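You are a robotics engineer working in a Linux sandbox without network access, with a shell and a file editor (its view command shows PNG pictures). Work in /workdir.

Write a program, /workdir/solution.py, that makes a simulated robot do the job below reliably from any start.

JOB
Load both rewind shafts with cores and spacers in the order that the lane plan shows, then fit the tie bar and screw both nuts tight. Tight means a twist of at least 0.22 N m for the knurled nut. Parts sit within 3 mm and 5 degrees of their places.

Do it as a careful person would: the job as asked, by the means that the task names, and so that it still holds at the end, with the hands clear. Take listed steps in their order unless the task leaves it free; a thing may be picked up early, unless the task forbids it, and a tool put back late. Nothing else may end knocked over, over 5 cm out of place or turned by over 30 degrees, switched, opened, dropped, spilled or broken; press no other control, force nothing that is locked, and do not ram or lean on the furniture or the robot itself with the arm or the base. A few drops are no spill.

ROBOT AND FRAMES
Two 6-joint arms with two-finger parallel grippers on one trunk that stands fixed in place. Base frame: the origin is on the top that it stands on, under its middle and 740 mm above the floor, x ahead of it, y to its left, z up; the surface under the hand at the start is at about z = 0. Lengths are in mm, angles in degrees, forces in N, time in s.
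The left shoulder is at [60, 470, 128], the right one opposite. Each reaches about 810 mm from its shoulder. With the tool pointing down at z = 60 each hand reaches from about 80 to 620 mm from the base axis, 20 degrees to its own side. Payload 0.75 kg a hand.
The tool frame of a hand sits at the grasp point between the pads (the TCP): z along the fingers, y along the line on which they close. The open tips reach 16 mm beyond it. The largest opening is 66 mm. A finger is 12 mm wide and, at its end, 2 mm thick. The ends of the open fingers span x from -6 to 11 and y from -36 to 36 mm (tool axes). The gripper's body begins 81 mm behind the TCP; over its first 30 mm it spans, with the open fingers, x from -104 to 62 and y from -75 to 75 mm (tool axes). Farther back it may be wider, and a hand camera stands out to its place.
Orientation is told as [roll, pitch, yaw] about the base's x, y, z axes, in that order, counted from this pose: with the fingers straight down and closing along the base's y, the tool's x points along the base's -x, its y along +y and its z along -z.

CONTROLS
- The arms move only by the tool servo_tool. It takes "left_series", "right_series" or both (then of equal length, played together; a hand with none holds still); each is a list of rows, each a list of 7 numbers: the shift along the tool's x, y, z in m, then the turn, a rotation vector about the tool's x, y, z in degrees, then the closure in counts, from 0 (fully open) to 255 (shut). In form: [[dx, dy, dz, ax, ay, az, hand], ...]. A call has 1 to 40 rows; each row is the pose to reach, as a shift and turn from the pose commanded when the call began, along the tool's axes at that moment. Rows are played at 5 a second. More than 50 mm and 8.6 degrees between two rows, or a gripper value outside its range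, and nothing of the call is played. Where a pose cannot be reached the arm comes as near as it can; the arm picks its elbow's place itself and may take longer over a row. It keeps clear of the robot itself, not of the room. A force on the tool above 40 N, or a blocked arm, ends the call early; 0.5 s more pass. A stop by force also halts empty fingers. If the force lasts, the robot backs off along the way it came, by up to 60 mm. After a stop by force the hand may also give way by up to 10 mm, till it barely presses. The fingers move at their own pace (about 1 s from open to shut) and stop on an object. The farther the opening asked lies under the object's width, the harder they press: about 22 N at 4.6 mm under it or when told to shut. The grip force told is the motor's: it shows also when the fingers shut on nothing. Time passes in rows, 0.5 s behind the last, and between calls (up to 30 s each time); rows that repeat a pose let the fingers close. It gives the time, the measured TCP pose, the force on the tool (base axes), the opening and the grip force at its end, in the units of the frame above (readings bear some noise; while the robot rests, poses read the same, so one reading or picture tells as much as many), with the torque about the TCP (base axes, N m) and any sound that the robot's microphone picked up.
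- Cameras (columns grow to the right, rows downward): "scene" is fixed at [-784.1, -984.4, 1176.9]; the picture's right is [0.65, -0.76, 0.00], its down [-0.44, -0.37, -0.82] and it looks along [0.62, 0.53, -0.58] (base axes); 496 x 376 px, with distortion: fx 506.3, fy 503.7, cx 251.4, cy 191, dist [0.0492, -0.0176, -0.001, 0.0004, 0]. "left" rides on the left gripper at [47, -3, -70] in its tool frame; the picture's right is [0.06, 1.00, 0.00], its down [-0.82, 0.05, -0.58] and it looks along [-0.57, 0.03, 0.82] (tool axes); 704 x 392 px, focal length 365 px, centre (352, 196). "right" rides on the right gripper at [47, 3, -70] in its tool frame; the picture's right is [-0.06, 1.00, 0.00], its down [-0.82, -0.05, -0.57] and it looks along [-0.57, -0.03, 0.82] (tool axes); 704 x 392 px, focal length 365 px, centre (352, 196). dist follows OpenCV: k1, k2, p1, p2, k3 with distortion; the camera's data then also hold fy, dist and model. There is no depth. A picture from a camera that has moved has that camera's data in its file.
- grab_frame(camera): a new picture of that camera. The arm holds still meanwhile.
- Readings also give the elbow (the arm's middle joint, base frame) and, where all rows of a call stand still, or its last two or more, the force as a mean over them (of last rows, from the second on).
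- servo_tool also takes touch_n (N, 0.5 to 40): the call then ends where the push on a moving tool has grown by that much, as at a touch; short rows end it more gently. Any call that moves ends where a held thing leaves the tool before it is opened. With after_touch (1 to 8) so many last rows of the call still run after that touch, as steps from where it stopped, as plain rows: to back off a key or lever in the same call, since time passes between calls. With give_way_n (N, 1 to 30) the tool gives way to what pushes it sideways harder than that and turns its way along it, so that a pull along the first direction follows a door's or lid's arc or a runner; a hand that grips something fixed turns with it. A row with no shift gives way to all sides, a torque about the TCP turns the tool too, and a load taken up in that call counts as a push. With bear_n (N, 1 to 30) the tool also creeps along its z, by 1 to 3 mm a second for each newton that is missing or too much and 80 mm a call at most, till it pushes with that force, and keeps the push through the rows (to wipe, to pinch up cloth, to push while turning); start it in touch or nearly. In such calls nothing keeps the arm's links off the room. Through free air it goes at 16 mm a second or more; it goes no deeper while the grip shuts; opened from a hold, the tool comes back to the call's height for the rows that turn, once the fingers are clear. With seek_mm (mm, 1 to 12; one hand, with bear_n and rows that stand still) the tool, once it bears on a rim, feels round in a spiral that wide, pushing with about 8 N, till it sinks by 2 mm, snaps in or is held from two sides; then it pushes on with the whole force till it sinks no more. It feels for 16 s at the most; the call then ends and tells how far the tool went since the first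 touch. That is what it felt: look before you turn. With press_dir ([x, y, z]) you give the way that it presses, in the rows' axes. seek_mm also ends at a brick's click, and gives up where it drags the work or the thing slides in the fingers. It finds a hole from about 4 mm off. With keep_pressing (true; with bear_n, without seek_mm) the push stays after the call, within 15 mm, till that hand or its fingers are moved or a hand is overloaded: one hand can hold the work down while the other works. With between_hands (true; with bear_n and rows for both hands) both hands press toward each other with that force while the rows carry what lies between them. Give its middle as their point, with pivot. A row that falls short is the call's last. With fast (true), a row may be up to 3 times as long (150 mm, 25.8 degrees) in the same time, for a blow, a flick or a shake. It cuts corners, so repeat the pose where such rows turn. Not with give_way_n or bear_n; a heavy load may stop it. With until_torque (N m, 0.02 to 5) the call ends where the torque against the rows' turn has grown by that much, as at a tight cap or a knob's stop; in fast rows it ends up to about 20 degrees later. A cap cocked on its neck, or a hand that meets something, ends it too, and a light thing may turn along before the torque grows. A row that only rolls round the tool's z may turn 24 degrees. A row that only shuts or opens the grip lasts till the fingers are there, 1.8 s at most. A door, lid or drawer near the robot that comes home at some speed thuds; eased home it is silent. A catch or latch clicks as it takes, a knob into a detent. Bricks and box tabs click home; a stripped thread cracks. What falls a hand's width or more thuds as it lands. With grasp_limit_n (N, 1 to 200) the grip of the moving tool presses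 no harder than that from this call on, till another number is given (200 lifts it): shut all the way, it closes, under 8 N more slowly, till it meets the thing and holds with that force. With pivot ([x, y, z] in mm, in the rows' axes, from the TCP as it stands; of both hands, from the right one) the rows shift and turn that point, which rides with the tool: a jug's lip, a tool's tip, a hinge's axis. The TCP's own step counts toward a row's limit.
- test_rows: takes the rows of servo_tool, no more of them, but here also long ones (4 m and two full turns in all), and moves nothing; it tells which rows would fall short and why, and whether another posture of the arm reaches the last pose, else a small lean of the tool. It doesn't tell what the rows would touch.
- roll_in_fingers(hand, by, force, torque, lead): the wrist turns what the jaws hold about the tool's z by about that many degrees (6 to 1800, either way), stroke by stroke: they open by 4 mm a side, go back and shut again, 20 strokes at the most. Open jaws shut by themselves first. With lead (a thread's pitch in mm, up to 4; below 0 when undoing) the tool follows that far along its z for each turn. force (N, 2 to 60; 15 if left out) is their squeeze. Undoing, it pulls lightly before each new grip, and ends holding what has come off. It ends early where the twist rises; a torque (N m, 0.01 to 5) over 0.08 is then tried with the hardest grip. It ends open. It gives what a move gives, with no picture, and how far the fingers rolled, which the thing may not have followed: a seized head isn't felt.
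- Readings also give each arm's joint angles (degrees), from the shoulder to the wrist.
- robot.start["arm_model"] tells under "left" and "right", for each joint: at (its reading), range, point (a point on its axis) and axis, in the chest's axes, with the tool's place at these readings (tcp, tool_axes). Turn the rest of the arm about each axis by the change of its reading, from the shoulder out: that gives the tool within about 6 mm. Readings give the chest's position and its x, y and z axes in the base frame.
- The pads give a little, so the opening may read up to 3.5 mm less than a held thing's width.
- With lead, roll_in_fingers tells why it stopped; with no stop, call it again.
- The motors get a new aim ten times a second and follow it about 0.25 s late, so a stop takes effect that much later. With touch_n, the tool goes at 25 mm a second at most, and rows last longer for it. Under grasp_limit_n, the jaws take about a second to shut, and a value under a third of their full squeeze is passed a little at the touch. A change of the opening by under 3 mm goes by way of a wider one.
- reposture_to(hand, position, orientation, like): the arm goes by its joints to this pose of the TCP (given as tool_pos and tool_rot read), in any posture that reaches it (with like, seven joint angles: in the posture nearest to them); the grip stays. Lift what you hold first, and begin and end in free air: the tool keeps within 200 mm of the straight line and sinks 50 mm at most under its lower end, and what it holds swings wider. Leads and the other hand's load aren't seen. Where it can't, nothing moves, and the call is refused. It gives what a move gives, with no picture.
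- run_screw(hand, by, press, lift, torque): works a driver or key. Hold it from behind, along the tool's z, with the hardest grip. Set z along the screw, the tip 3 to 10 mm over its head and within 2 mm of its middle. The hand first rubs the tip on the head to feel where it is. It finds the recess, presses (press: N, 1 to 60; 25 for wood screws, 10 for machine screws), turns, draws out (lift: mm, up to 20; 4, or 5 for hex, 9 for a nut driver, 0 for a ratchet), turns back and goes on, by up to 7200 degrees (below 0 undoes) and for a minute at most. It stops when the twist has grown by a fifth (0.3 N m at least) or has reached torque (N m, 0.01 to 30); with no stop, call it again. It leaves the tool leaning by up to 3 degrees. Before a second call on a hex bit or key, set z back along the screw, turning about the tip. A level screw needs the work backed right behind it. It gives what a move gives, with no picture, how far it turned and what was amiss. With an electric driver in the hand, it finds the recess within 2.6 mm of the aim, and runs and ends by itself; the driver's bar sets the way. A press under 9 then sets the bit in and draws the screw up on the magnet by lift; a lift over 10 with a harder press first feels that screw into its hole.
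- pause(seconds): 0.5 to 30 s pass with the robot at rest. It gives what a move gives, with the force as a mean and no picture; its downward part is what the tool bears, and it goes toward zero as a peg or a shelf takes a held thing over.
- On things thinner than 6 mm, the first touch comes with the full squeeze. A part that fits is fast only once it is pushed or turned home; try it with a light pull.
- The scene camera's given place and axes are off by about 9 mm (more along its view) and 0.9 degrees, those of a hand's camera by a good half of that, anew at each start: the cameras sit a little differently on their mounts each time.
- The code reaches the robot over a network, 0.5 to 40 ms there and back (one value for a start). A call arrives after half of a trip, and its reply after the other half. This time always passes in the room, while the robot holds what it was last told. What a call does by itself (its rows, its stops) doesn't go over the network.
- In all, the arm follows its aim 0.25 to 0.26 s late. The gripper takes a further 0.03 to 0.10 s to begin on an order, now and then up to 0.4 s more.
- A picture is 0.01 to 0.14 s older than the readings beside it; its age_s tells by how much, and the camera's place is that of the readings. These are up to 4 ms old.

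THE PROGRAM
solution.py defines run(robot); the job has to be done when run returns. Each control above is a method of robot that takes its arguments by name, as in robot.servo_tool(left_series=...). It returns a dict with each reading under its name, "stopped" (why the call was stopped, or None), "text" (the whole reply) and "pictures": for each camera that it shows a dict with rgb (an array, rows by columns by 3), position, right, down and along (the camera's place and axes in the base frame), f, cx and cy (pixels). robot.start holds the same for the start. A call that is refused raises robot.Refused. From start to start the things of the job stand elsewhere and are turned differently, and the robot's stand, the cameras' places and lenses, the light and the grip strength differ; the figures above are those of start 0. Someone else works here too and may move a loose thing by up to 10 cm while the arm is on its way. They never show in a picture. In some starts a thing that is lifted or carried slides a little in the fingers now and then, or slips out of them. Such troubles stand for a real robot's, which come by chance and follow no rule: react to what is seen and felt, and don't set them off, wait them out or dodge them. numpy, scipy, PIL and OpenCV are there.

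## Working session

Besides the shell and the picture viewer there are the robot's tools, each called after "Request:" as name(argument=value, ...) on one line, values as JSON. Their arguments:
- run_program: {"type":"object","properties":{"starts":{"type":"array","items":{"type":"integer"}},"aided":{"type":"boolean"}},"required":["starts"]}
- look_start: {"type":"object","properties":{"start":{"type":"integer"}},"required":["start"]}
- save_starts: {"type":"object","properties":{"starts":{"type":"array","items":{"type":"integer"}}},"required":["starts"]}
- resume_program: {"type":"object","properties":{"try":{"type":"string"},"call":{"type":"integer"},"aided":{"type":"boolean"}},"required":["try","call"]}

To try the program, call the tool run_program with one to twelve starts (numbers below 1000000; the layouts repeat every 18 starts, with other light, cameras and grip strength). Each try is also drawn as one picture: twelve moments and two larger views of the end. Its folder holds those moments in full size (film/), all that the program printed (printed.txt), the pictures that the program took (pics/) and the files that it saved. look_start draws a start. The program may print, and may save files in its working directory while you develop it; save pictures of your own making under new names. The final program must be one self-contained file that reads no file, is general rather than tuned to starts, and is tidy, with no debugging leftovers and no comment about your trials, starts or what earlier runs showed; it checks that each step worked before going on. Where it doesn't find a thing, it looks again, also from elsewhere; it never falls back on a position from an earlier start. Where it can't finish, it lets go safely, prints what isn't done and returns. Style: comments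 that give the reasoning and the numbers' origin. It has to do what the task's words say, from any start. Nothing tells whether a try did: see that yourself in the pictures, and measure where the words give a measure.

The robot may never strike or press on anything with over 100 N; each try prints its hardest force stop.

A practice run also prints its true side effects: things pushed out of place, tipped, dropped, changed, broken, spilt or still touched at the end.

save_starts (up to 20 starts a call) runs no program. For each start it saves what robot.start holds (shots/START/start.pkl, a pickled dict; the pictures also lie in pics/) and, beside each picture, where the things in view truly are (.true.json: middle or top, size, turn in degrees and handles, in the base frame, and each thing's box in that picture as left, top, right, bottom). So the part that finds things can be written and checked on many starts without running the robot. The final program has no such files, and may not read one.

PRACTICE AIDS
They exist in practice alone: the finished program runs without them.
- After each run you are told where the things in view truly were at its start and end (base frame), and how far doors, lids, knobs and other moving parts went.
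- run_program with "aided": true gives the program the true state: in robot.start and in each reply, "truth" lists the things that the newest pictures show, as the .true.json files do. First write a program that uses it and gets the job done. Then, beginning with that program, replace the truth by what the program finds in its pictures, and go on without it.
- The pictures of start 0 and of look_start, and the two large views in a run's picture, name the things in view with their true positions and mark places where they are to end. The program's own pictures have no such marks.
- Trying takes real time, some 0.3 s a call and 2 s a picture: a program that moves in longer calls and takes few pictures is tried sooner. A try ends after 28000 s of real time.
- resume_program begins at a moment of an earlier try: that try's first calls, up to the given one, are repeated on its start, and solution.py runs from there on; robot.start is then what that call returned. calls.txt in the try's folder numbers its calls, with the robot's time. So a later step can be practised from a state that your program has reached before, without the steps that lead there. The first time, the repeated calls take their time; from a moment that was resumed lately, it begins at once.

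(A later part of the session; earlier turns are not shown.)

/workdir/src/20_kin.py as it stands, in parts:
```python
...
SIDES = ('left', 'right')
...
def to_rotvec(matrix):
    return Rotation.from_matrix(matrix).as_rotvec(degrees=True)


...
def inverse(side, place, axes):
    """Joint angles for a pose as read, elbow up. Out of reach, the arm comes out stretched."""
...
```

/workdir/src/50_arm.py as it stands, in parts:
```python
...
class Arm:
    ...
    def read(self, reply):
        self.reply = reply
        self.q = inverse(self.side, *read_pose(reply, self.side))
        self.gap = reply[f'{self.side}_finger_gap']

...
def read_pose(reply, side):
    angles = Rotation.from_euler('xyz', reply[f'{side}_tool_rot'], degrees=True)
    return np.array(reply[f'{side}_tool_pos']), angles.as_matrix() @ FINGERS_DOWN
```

View /workdir/pics/a.png

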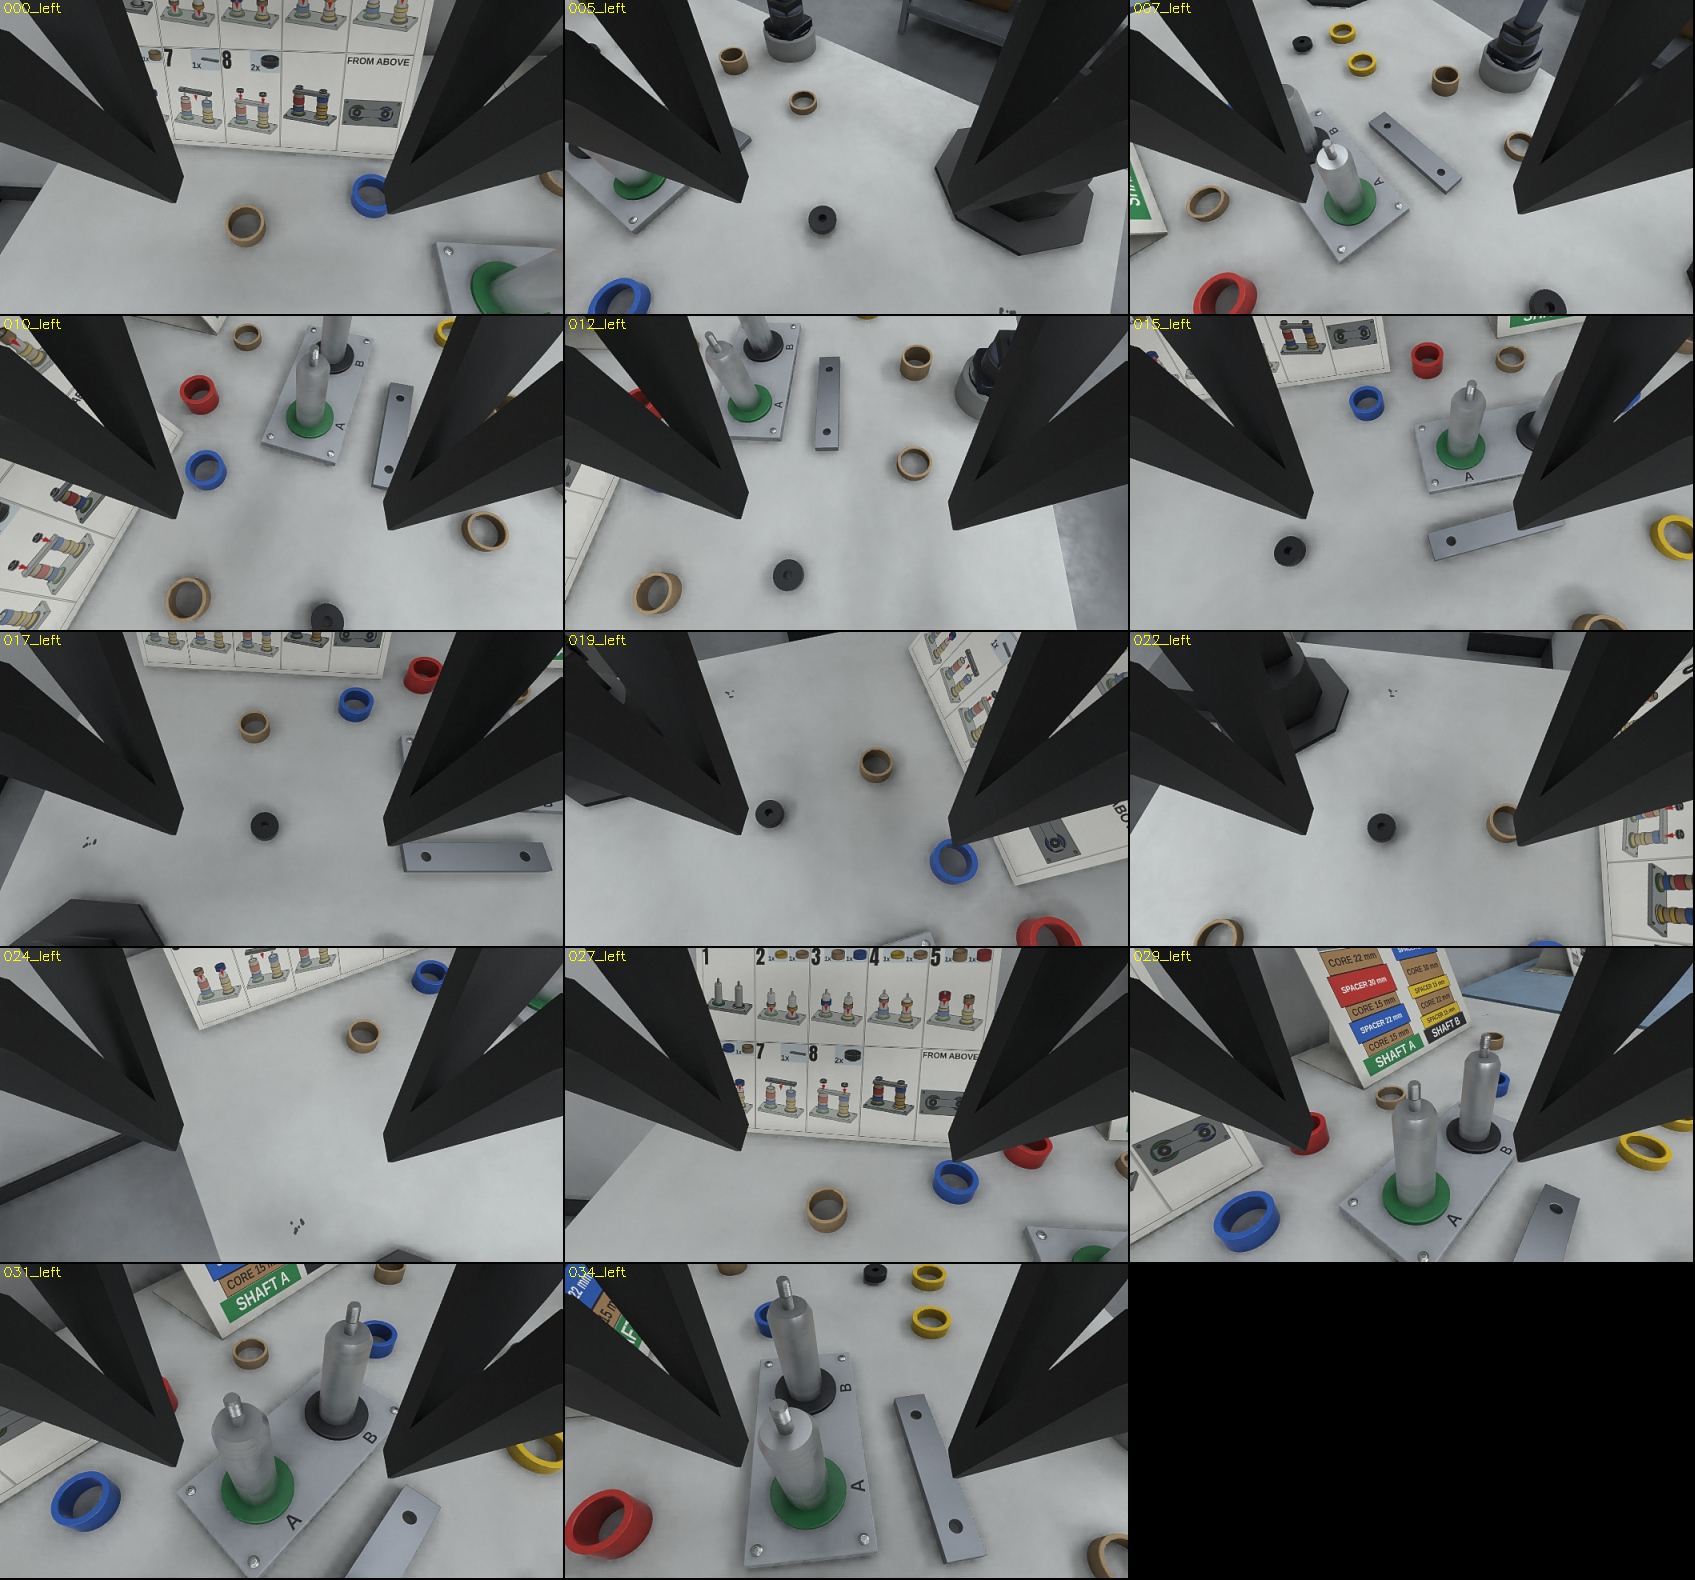

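View /workdir/pics/b.png

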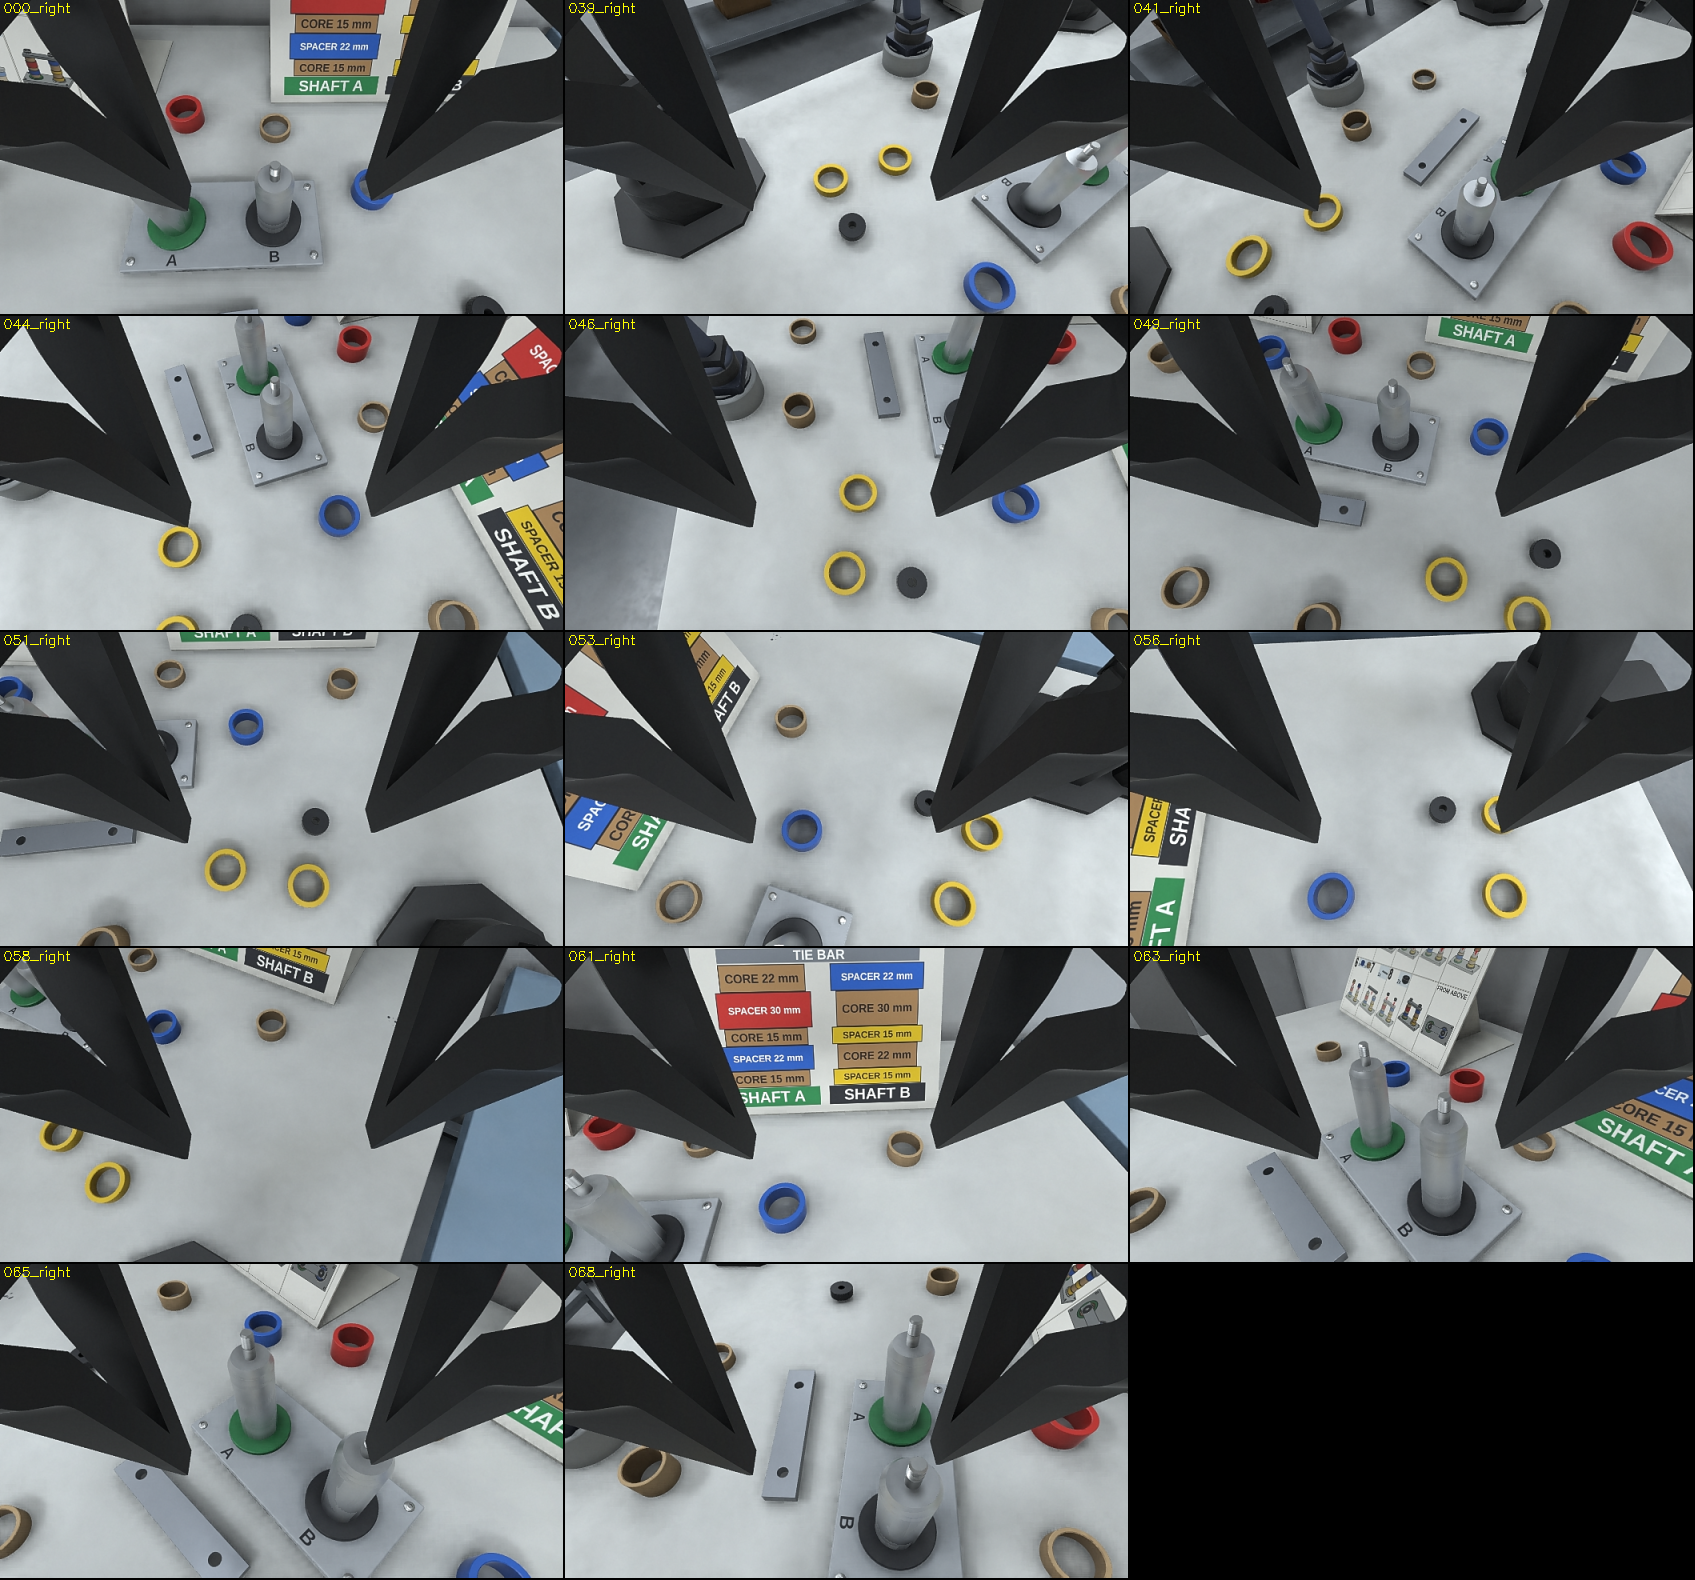

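```bash
cd /workdir && cat > dev/load.py <<'E'
import glob, pickle, sys
exec(''.join(open(f).read() for f in sorted(glob.glob('/workdir/src/*.py'))))
np.set_printoptions(precision=2, suppress=True, linewidth=200)
def log(name): return pickle.load(open(f'/workdir/runs/{name}/log.pkl','rb'))
E
cat > /tmp/a.py <<'E'
exec(open('dev/load.py').read())
L=log('006_start1')
print({k:v for k,v in L[5][2].items() if k not in('pictures','truth')})
print({k:v for k,v in L[5][2]['pictures']['left'].items() if k!='rgb'})
print(L[5][2]['truth'][:2])
st=L[0][2]
for side in SIDES:
    p,R=read_pose(st,side); pic=st['pictures'][side]; A=np.column_stack([pic[k] for k in('right','down','along')])
    gm=(R.T@(pic['position']-p),R.T@A); print(gm)
    for i,(n,k,r) in enumerate(L):
        if n=='grab_frame' and side in r['pictures']:
            pic=r['pictures'][side]; A=np.column_stack([pic[k] for k in('right','down','along')]); T=A@gm[1].T
            q=inverse(side,pic['position']-T@gm[0],T); q0=inverse(side,*read_pose(L[i-1][2],side)); print(i,q-q0,pic['age_s'],len(list(L[i-1][1].values())[0]))
E
python3 /tmp/a.py; cut -c1-110 runs/006_start1/out.txt | head -16
```

```text
{'stopped': None, 'text': "time_s: 12.0\nleft_tool_pos: [377.0, 177.8, 303.4]\nleft_tool_rot: [-0.2, 0.5, -134.7]\nleft_force: [-5.9, 6.7, -5.9]\nleft_moment: [0.06, -0.02, 0.01]\nleft_finger_gap: 65.9\nleft_grip_force: 0.0\nleft_joint angles: [42.9, 18.7, 0.0, 49.8, -0.6, 111.7, -92.1]\nleft_elbow: [172.0, 366.0, 393.2]\nright_tool_pos: [262.3, -513.9, 306.2]\nright_tool_rot: [0.6, -0.5, -0.1]\nright_force: [4.4, -0.1, 3.3]\nright_moment: [0.01, 0.12, 0.0]\nright_finger_gap: 65.9\nright_grip_force: 0.1\nright_joint angles: [-13.0, -26.9, 0.0, 100.7, 0.7, 105.9, -12.7]\nright_elbow: [-20.1, -451.9, 423.0]\nleft joints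 allow a turn about the tool's z of: [80.0, -260.0]\nchest position: [-0.0, 0.1, 128.0]\nchest axes: [[1.0, 0.0, 0.0], [0.0, 1.0, 0.0], [0.0, 0.0, 1.0]]", 'time_s': 12.0, 'left_tool_pos': [377.0, 177.8, 303.4], 'left_tool_rot': [-0.2, 0.5, -134.7], 'left_force': [-5.9, 6.7, -5.9], 'left_moment': [0.06, -0.02, 0.01], 'left_finger_gap': 65.9, 'left_grip_force': 0.0, 'left_joint angles': [42.9, 18.7, 0.0, 49.8, -0.6, 111.7, -92.1], 'left_elbow': [172.0, 366.0, 393.2], 'right_tool_pos': [262.3, -513.9, 306.2], 'right_tool_rot': [0.6, -0.5, -0.1], 'right_force': [4.4, -0.1, 3.3], 'right_moment': [0.01, 0.12, 0.0], 'right_finger_gap': 65.9, 'right_grip_force': 0.1, 'right_joint angles': [-13.0, -26.9, 0.0, 100.7, 0.7, 105.9, -12.7], 'right_elbow': [-20.1, -451.9, 423.0], "left joints allow a turn about the tool's z of": [80.0, -260.0], 'chest position': [-0.0, 0.1, 128.0], 'chest axes': [[1.0, 0.0, 0.0], [0.0, 1.0, 0.0], [0.0, 0.0, 1.0]]}
[1 4s] right True [-1.71 -0.1  -0.36  0.72  0.11 -1.41] [-0.57 -3.54  2.17] hang [-0.3   0.47 -0.31  0.27  0.6
[3 10s] left True [-0.38 -0.6   0.32  0.27  0.11 -0.41] [-2.35  1.96  1.49] hang [-0.11  0.32 -0.1   0.1   0.6
[5 12s] left True [ 0.25 -0.16  0.58 -0.54 -0.24  0.36] [-0.48  0.42 -1.57] hang [-0.04  0.27  0.06 -0.04  0.6
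[7 15s] left True [ 0.23  0.06  0.55 -0.12 -0.34  0.14] [-0.5  -0.81 -2.91] hang [ 0.01  0.29  0.18 -0.06  0.5
[9 17s] left True [ 0.5  -0.19 -0.54  0.    0.41  0.33] [-2.14 -0.43  3.42] hang [ 0.09  0.25  0.08 -0.06  0.6
[11 20s] left True [ 0.05  0.18 -0.45 -0.03  0.32  0.18] [-0.02 -0.29  0.96] hang [ 0.1   0.29 -0.02 -0.06  0.
[13 22s] left True [ 0.16 -0.04 -0.24  0.23 -0.21  0.18] [-0.62 -1.82  1.34] hang [ 0.13  0.29 -0.06 -0.03  0.
[15 25s] left True [-0.08 -0.02  0.14  0.09 -0.39  0.01] [ 1.01 -0.62 -0.42] hang [ 0.12  0.28 -0.03 -0.01  0.
[17 26s] left True [ 0.01  0.19  0.18 -0.15 -0.09  0.05] [ 0.65  0.05 -2.28] hang [ 0.12  0.31  0.   -0.05  0.
[19 31s] left True [-0.75 -0.38  0.1   0.1  -0.26 -0.63] [-0.85  2.32  0.7 ] hang [ 0.01  0.26  0.02 -0.03  0.
[21 34s] left True [-0.71 -0.51  0.23  0.15  0.12 -0.85] [0.5  4.3  1.21] hang [-0.14  0.16  0.05 -0.01  0.58 
[23 36s] left True [ 0.34 -0.4   0.4  -0.16  0.11  0.48] [-2.96  1.02  0.2 ] hang [-0.08  0.09  0.13 -0.04  0.
[25 38s] left True [ 0.32 -0.11  0.59  0.03 -0.28  0.32] [-2.88 -0.58 -2.09] hang [-0.03  0.07  0.23 -0.03  0.
[27 40s] left True [-0.06  0.74  0.15  0.14 -0.04  0.05] [ 0.24 -0.39 -6.77] hang [-0.04  0.21  0.26 -0.01  0.
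[29 44s] left True [-0.97 -0.19 -0.7   0.17  0.62 -1.12] [-1.82  2.59  4.18] hang [-0.2   0.18  0.15  0.03  0.
[31 50s] right True [-0.5  -0.42 -0.   -0.13 -0.06 -0.24] [ 0.25 -3.25  2.23] hang [-0.44  0.35 -0.31  0.24  0Traceback (most recent call last):
  File "/tmp/a.py", line 4, in <module>
    print({k:v for k,v in L[5][2]['pictures']['left'].items() if k!='rgb'})
                          ~~~~~~~~~~~~~~~~~~~^^^^^^^^
KeyError: 'left'
```

```bash
cd /workdir && sed -i '3d' /tmp/a.py && sed -i 's/L\[5\]/L[4]/' /tmp/a.py && python3 /tmp/a.py
```

```text
{'position': array([373.4, 386.8, 375.6]), 'right': array([ 0.55, -0.84,  0.  ]), 'down': array([-0.68, -0.45,  0.58]), 'along': array([-0.48, -0.32, -0.82]), 'f': 365.2, 'cx': 352.0, 'cy': 196.0, 'age_s': 0.074}
[{'name': 'narrow core', 'centre': [114.0, 124.0, 8.0], 'size': [47.0, 47.0, 15.0], 'yaw': 27.0, 'tilt': 0, 'foot_top_z': [0.0, 15.0]}, {'name': 'narrow spacer', 'centre': [193.0, -184.0, 8.0], 'size': [52.0, 52.0, 15.0], 'yaw': -154.0, 'tilt': 0, 'foot_top_z': [0.0, 15.0]}]
(array([ 48.18,  -2.6 , -69.49]), array([[ 0.06, -0.82, -0.57],
       [ 1.  ,  0.05,  0.03],
       [-0.  , -0.57,  0.82]]))
4 [ 0.13 -0.24  0.29  0.02  0.06  0.06] 0.074 11
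6 [ 0.15 -0.18  0.18  0.09  0.03  0.14] 0.07 8
8 [ 0.14  0.   -0.    0.13  0.01  0.16] 0.099 11
10 [ 0.21  0.06 -0.01  0.15 -0.04  0.23] 0.095 7
12 [-0.06  0.15 -0.21  0.03  0.08 -0.04] 0.08 13
14 [ 0.    0.07 -0.07 -0.07  0.02 -0.05] 0.1 6
16 [-0.1  -0.22  0.4  -0.03 -0.12 -0.21] 0.095 12
18 [-0.09 -0.18  0.24 -0.03  0.07 -0.14] 0.082 6
20 [-0.01 -0.05  0.06  0.01 -0.01 -0.07] 0.084 20
22 [-0.    0.01 -0.02 -0.05  0.02 -0.02] 0.093 10
24 [ 0.11 -0.01 -0.06 -0.05  0.06  0.07] 0.078 10
26 [ 0.08  0.18 -0.27  0.03  0.17  0.07] 0.085 6
28 [ 0.11 -0.02  0.01  0.05  0.03  0.07] 0.094 9
(array([ 47.16,   2.64, -70.69]), array([[-0.06, -0.82, -0.57],
       [ 1.  , -0.05, -0.04],
       [ 0.  , -0.57,  0.82]]))
32 [-0.12 -0.    0.01  0.05  0.04 -0.21] 0.094 11
34 [-0.08 -0.16  0.28  0.11 -0.09 -0.08] 0.09 8
36 [-0.08 -0.08  0.1   0.08 -0.06 -0.1 ] 0.096 11
38 [-0.05 -0.18  0.17  0.06 -0.07 -0.08] 0.092 7
40 [-0.01 -0.09  0.16  0.04 -0.12 -0.11] 0.086 13
42 [ 0.03 -0.04  0.06 -0.01 -0.03 -0.01] 0.073 6
44 [ 0.02  0.05 -0.08 -0.03  0.01 -0.04] 0.068 12
46 [-0.07  0.05  0.    0.04  0.01 -0.14] 0.098 6
48 [-0.11 -0.06  0.07  0.07  0.02 -0.12] 0.07 20
50 [-0.08  0.01  0.06 -0.02 -0.07 -0.07] 0.099 10
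52 [ 0.03 -0.11  0.18 -0.04 -0.17  0.05] 0.085 10
54 [-0.03 -0.14  0.27  0.07 -0.23 -0.05] 0.071 6
56 [-0.04 -0.08  0.15  0.07 -0.09 -0.11] 0.101 9
```

```bash
cd /workdir && cat > /tmp/a.py <<'E'
exec(open('dev/load.py').read())
L=log('006_start1')
for n,k,r in L[:10]: print(n,r.get('time_s'), len(list(k.values())[0]) if n=='servo_tool' else list(r))
print(L[4][2]['text']); print(L[4][2]['pictures']['left']['right'].tolist())
L=log('005_start6')
for e in L[1:30]:
    n,k,r=e[:3]
    print(n,r.get('time_s'),[ (a,len(b) if hasattr(b,'__len__') else b) for a,b in k.items()], r.get('left_joint angles'))
E
python3 /tmp/a.py; head -12 runs/006_start1/calls.txt | cut -c1-150
```

```text
start 0.0 ['stopped', 'text', 'time_s', 'left_tool_pos', 'left_tool_rot', 'left_force', 'left_moment', 'left_finger_gap', 'left_grip_force', 'left_joint angles', 'left_elbow', 'right_tool_pos', 'right_tool_rot', 'right_force', 'right_moment', 'right_finger_gap', 'right_grip_force', 'right_joint angles', 'right_elbow', 'chest position', 'chest axes', 'truth', 'pictures', 'arm_model']
servo_tool 4.0 17
servo_tool 7.0 12
servo_tool 9.8 11
grab_frame None ['stopped', 'text', 'taken', 'truth', 'pictures']
servo_tool 12.0 8
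grab_frame None ['stopped', 'text', 'taken', 'truth', 'pictures']
servo_tool 14.8 11
grab_frame None ['stopped', 'text', 'taken', 'truth', 'pictures']
servo_tool 16.8 7
taken
[0.5485, -0.8361, 0.0039]
servo_tool 3.6 [('left_series', 15)] [38.4, -8.4, 0.0, 90.3, 0.0, 98.9, -51.4]
servo_tool 6.1 [('left_series', 10)] [21.5, -18.0, 0.0, 106.1, 52.5, 74.2, -75.1]
servo_tool 9.6 [('right_series', 15)] [21.5, -18.1, 0.0, 106.3, 52.5, 74.2, -75.1]
grab_frame None [('camera', 4)] None
servo_tool 12.0 [('right_series', 9)] [21.5, -18.2, 0.0, 106.3, 52.5, 74.1, -75.1]
grab_frame None [('camera', 4)] None
servo_tool 14.3 [('right_series', 9)] [21.5, -18.2, 0.0, 106.4, 52.5, 74.1, -75.1]
grab_frame None [('camera', 4)] None
servo_tool 16.7 [('right_series', 9)] [21.5, -18.2, 0.0, 106.4, 52.5, 74.1, -75.1]
grab_frame None [('camera', 4)] None
servo_tool 19.1 [('right_series', 9)] [21.5, -18.3, 0.0, 106.4, 52.5, 74.1, -75.1]
servo_tool 21.8 [('right_series', 11)] [21.5, -18.3, 0.0, 106.4, 52.6, 74.0, -75.1]
servo_tool 23.5 [('right_series', 6)] [21.5, -18.4, 0.0, 106.4, 52.6, 74.0, -75.1]
grab_frame None [('camera', 4)] None
servo_tool 27.3 [('right_series', 16)] [21.5, -18.4, 0.0, 106.5, 52.6, 74.0, -75.1]
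servo_tool 30.8 [('left_series', 15)] [15.9, -21.0, 0.0, 107.4, 0.7, 93.5, -4.4]
servo_tool 32.5 [('right_series', 6)] [15.8, -21.0, 0.0, 107.3, 0.7, 93.5, -4.3]
servo_tool 33.7 [('right_series', 3)] [15.8, -21.0, 0.0, 107.3, 0.7, 93.5, -4.3]
servo_tool 35.0 [('right_series', 4)] [15.8, -21.0, 0.0, 107.2, 0.7, 93.5, -4.3]
pause 37.5 [('seconds', 2)] [15.8, -20.9, 0.0, 107.1, 0.7, 93.5, -4.3]
pause 40.0 [('seconds', 2)] [15.8, -20.9, 0.0, 107.1, 0.7, 93.5, -4.3]
pause 42.6 [('seconds', 2)] [15.8, -20.9, 0.0, 107.0, 0.7, 93.5, -4.3]
servo_tool 43.7 [('right_series', 3)] [15.8, -20.9, 0.0, 107.0, 0.7, 93.5, -4.3]
servo_tool 45.0 [('right_series', 4)] [15.8, -20.9, 0.0, 107.0, 0.7, 93.5, -4.3]
pause 47.5 [('seconds', 2)] [15.8, -20.8, 0.0, 106.9, 0.7, 93.5, -4.3]
pause 50.1 [('seconds', 2)] [15.8, -20.8, 0.0, 106.9, 0.7, 93.5, -4.3]
pause 52.6 [('seconds', 2)] [15.8, -20.8, 0.0, 106.9, 0.7, 93.5, -4.2]
servo_tool 53.7 [('right_series', 3)] [15.8, -20.8, 0.0, 106.9, 0.7, 93.5, -4.2]
servo_tool 55.0 [('right_series', 4)] [15.8, -20.8, 0.0, 106.9, 0.7, 93.5, -4.2]
1 4.0 s servo_tool
2 7.0 s servo_tool
3 9.8 s servo_tool
4 9.8 s grab_frame
5 12.0 s servo_tool
6 12.0 s grab_frame
7 14.8 s servo_tool
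8 14.8 s grab_frame
9 16.8 s servo_tool
10 16.8 s grab_frame
11 20.0 s servo_tool
12 20.0 s grab_frame
```

```bash
cd /workdir && cat > /tmp/a.py <<'E'
exec(open('dev/load.py').read())
def gm(r,pic,side):
    p,R=read_pose(r,side); A=np.column_stack([pic[k] for k in('right','down','along')]); return np.r_[R.T@(pic['position']-p),to_rotvec(R.T@A)]
for s in (1,2,3,4,5):
  L=log(f'006_start{s}'); st=L[0][2]
  for side in SIDES:
    M=np.array([gm(L[i-1][2],r['pictures'][side],side) for i,(n,k,r) in enumerate(L) if n=='grab_frame' and side in r['pictures']])
    print(s,side,gm(st,st['pictures'][side],side),M.mean(0),M.std(0),st['pictures'][side]['f'])
    if s==1 and side=='left': print(M)
E
python3 /tmp/a.py
```

```text
1 left [ 48.18  -2.6  -69.49 -28.05 -26.4   83.63] [ 47.51  -2.99 -69.5  -28.06 -26.45  83.66] [0.5  0.49 0.2  0.05 0.05 0.02] 365.2
[[ 46.72  -3.27 -69.2  -28.04 -26.54  83.66]
 [ 46.87  -3.4  -69.88 -28.1  -26.5   83.65]
 [ 47.59  -3.57 -69.56 -28.03 -26.51  83.64]
 [ 47.24  -3.51 -69.37 -28.03 -26.52  83.64]
 [ 47.54  -2.81 -69.64 -28.03 -26.39  83.64]
 [ 47.86  -2.76 -69.5  -28.13 -26.41  83.67]
 [ 47.06  -2.02 -69.21 -28.09 -26.44  83.7 ]
 [ 46.89  -2.26 -69.44 -28.18 -26.47  83.65]
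 [ 48.37  -2.69 -69.35 -28.04 -26.44  83.69]
 [ 48.04  -2.51 -69.5  -28.11 -26.4   83.66]
 [ 48.09  -3.21 -69.84 -28.06 -26.42  83.68]
 [ 47.78  -3.45 -69.43 -27.98 -26.36  83.66]
 [ 47.58  -3.36 -69.55 -28.02 -26.47  83.67]]
1 right [ 47.16   2.64 -70.69 -26.8  -28.51  90.28] [ 47.44   2.68 -70.48 -26.88 -28.52  90.23] [0.25 0.24 0.1  0.05 0.05 0.03] 365.2
2 left [ 47.08  -2.95 -69.41 -28.07 -26.45  83.61] [ 47.06  -2.74 -69.58 -28.09 -26.43  83.59] [0.36 0.4  0.17 0.03 0.04 0.04] 365.2
2 right [ 46.28   3.03 -69.22 -26.88 -28.49  90.22] [ 46.37   2.95 -69.27 -26.89 -28.5   90.19] [0.25 0.19 0.17 0.04 0.03 0.03] 365.2
3 left [ 47.8   -2.5  -69.6  -28.08 -26.49  83.68] [ 47.41  -2.91 -69.61 -28.09 -26.49  83.72] [0.3  0.39 0.19 0.05 0.04 0.04] 365.2
3 right [ 47.29   2.62 -70.31 -26.82 -28.65  90.31] [ 47.42   2.71 -70.35 -26.85 -28.56  90.3 ] [0.17 0.2  0.15 0.06 0.04 0.04] 365.2
4 left [ 48.1   -2.88 -69.61 -28.15 -26.57  83.74] [ 47.37  -3.04 -69.53 -28.09 -26.48  83.71] [0.29 0.44 0.17 0.04 0.06 0.03] 365.2
4 right [ 47.29   2.54 -70.7  -26.9  -28.67  90.3 ] [ 47.38   2.7  -70.52 -26.83 -28.58  90.28] [0.28 0.21 0.15 0.07 0.04 0.03] 365.2
5 left [ 46.68  -2.43 -69.41 -28.16 -26.52  83.68] [ 47.22  -2.55 -69.4  -28.1  -26.48  83.75] [0.47 0.43 0.17 0.07 0.07 0.03] 365.2
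5 right [ 47.55   2.88 -70.66 -26.84 -28.61  90.27] [ 47.32   3.03 -70.46 -26.84 -28.6   90.3 ] [0.31 0.19 0.11 0.05 0.07 0.04] 365.2
```

```bash
cd /workdir && cat > /tmp/a.py <<'E'
exec(open('dev/load.py').read())
for s in ('006_start1','006_start2','004_start0'):
  L=[e[:3] for e in log(s)]; st=L[0][2]
  for side in SIDES:
    D=[(read_pose(L[i-1][2],side),r['pictures'][side]) for i,(n,k,r) in enumerate(L) if n=='grab_frame' and side in r['pictures'] and 'time_s' in L[i-1][2]]
    A=np.vstack([np.c_[R,np.eye(3)] for (p,R),pic in D]); b=np.concatenate([pic['position']-p for (p,R),pic in D])
    x=np.linalg.lstsq(A,b,rcond=None)[0]; r=(A@x-b).reshape(-1,3); print(s,side,x,r.std(0))
    if s=='006_start1' and side=='left': print(r.T)
E
python3 /tmp/a.py
```

```text
006_start1 left [ 47.28  -2.81 -70.11  -0.68   0.22  -0.61] [0.16 0.18 0.2 ]
[[ 0.03  0.02  0.16  0.02 -0.35  0.01  0.05 -0.11  0.3  -0.1   0.03  0.13 -0.19]
 [ 0.11  0.1   0.01  0.11  0.13  0.18 -0.07  0.03 -0.49 -0.08 -0.1   0.25 -0.17]
 [ 0.3  -0.38 -0.14  0.12 -0.21 -0.14  0.32  0.13 -0.09  0.17 -0.08  0.06 -0.06]]
006_start1 right [ 47.32   2.81 -69.97   0.08  -0.32   0.51] [0.16 0.11 0.1 ]
006_start2 left [ 47.31  -2.87 -70.2    0.51  -0.19  -0.64] [0.16 0.16 0.15]
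006_start2 right [ 46.4    2.87 -68.51  -0.02   0.24   0.78] [0.09 0.11 0.16]
004_start0 left [ 47.25  -2.8  -70.3   -0.66   0.32  -0.85] [0.14 0.16 0.17]
004_start0 right [ 47.35   2.79 -70.04   0.04  -0.22   0.52] [0.13 0.16 0.21]
```

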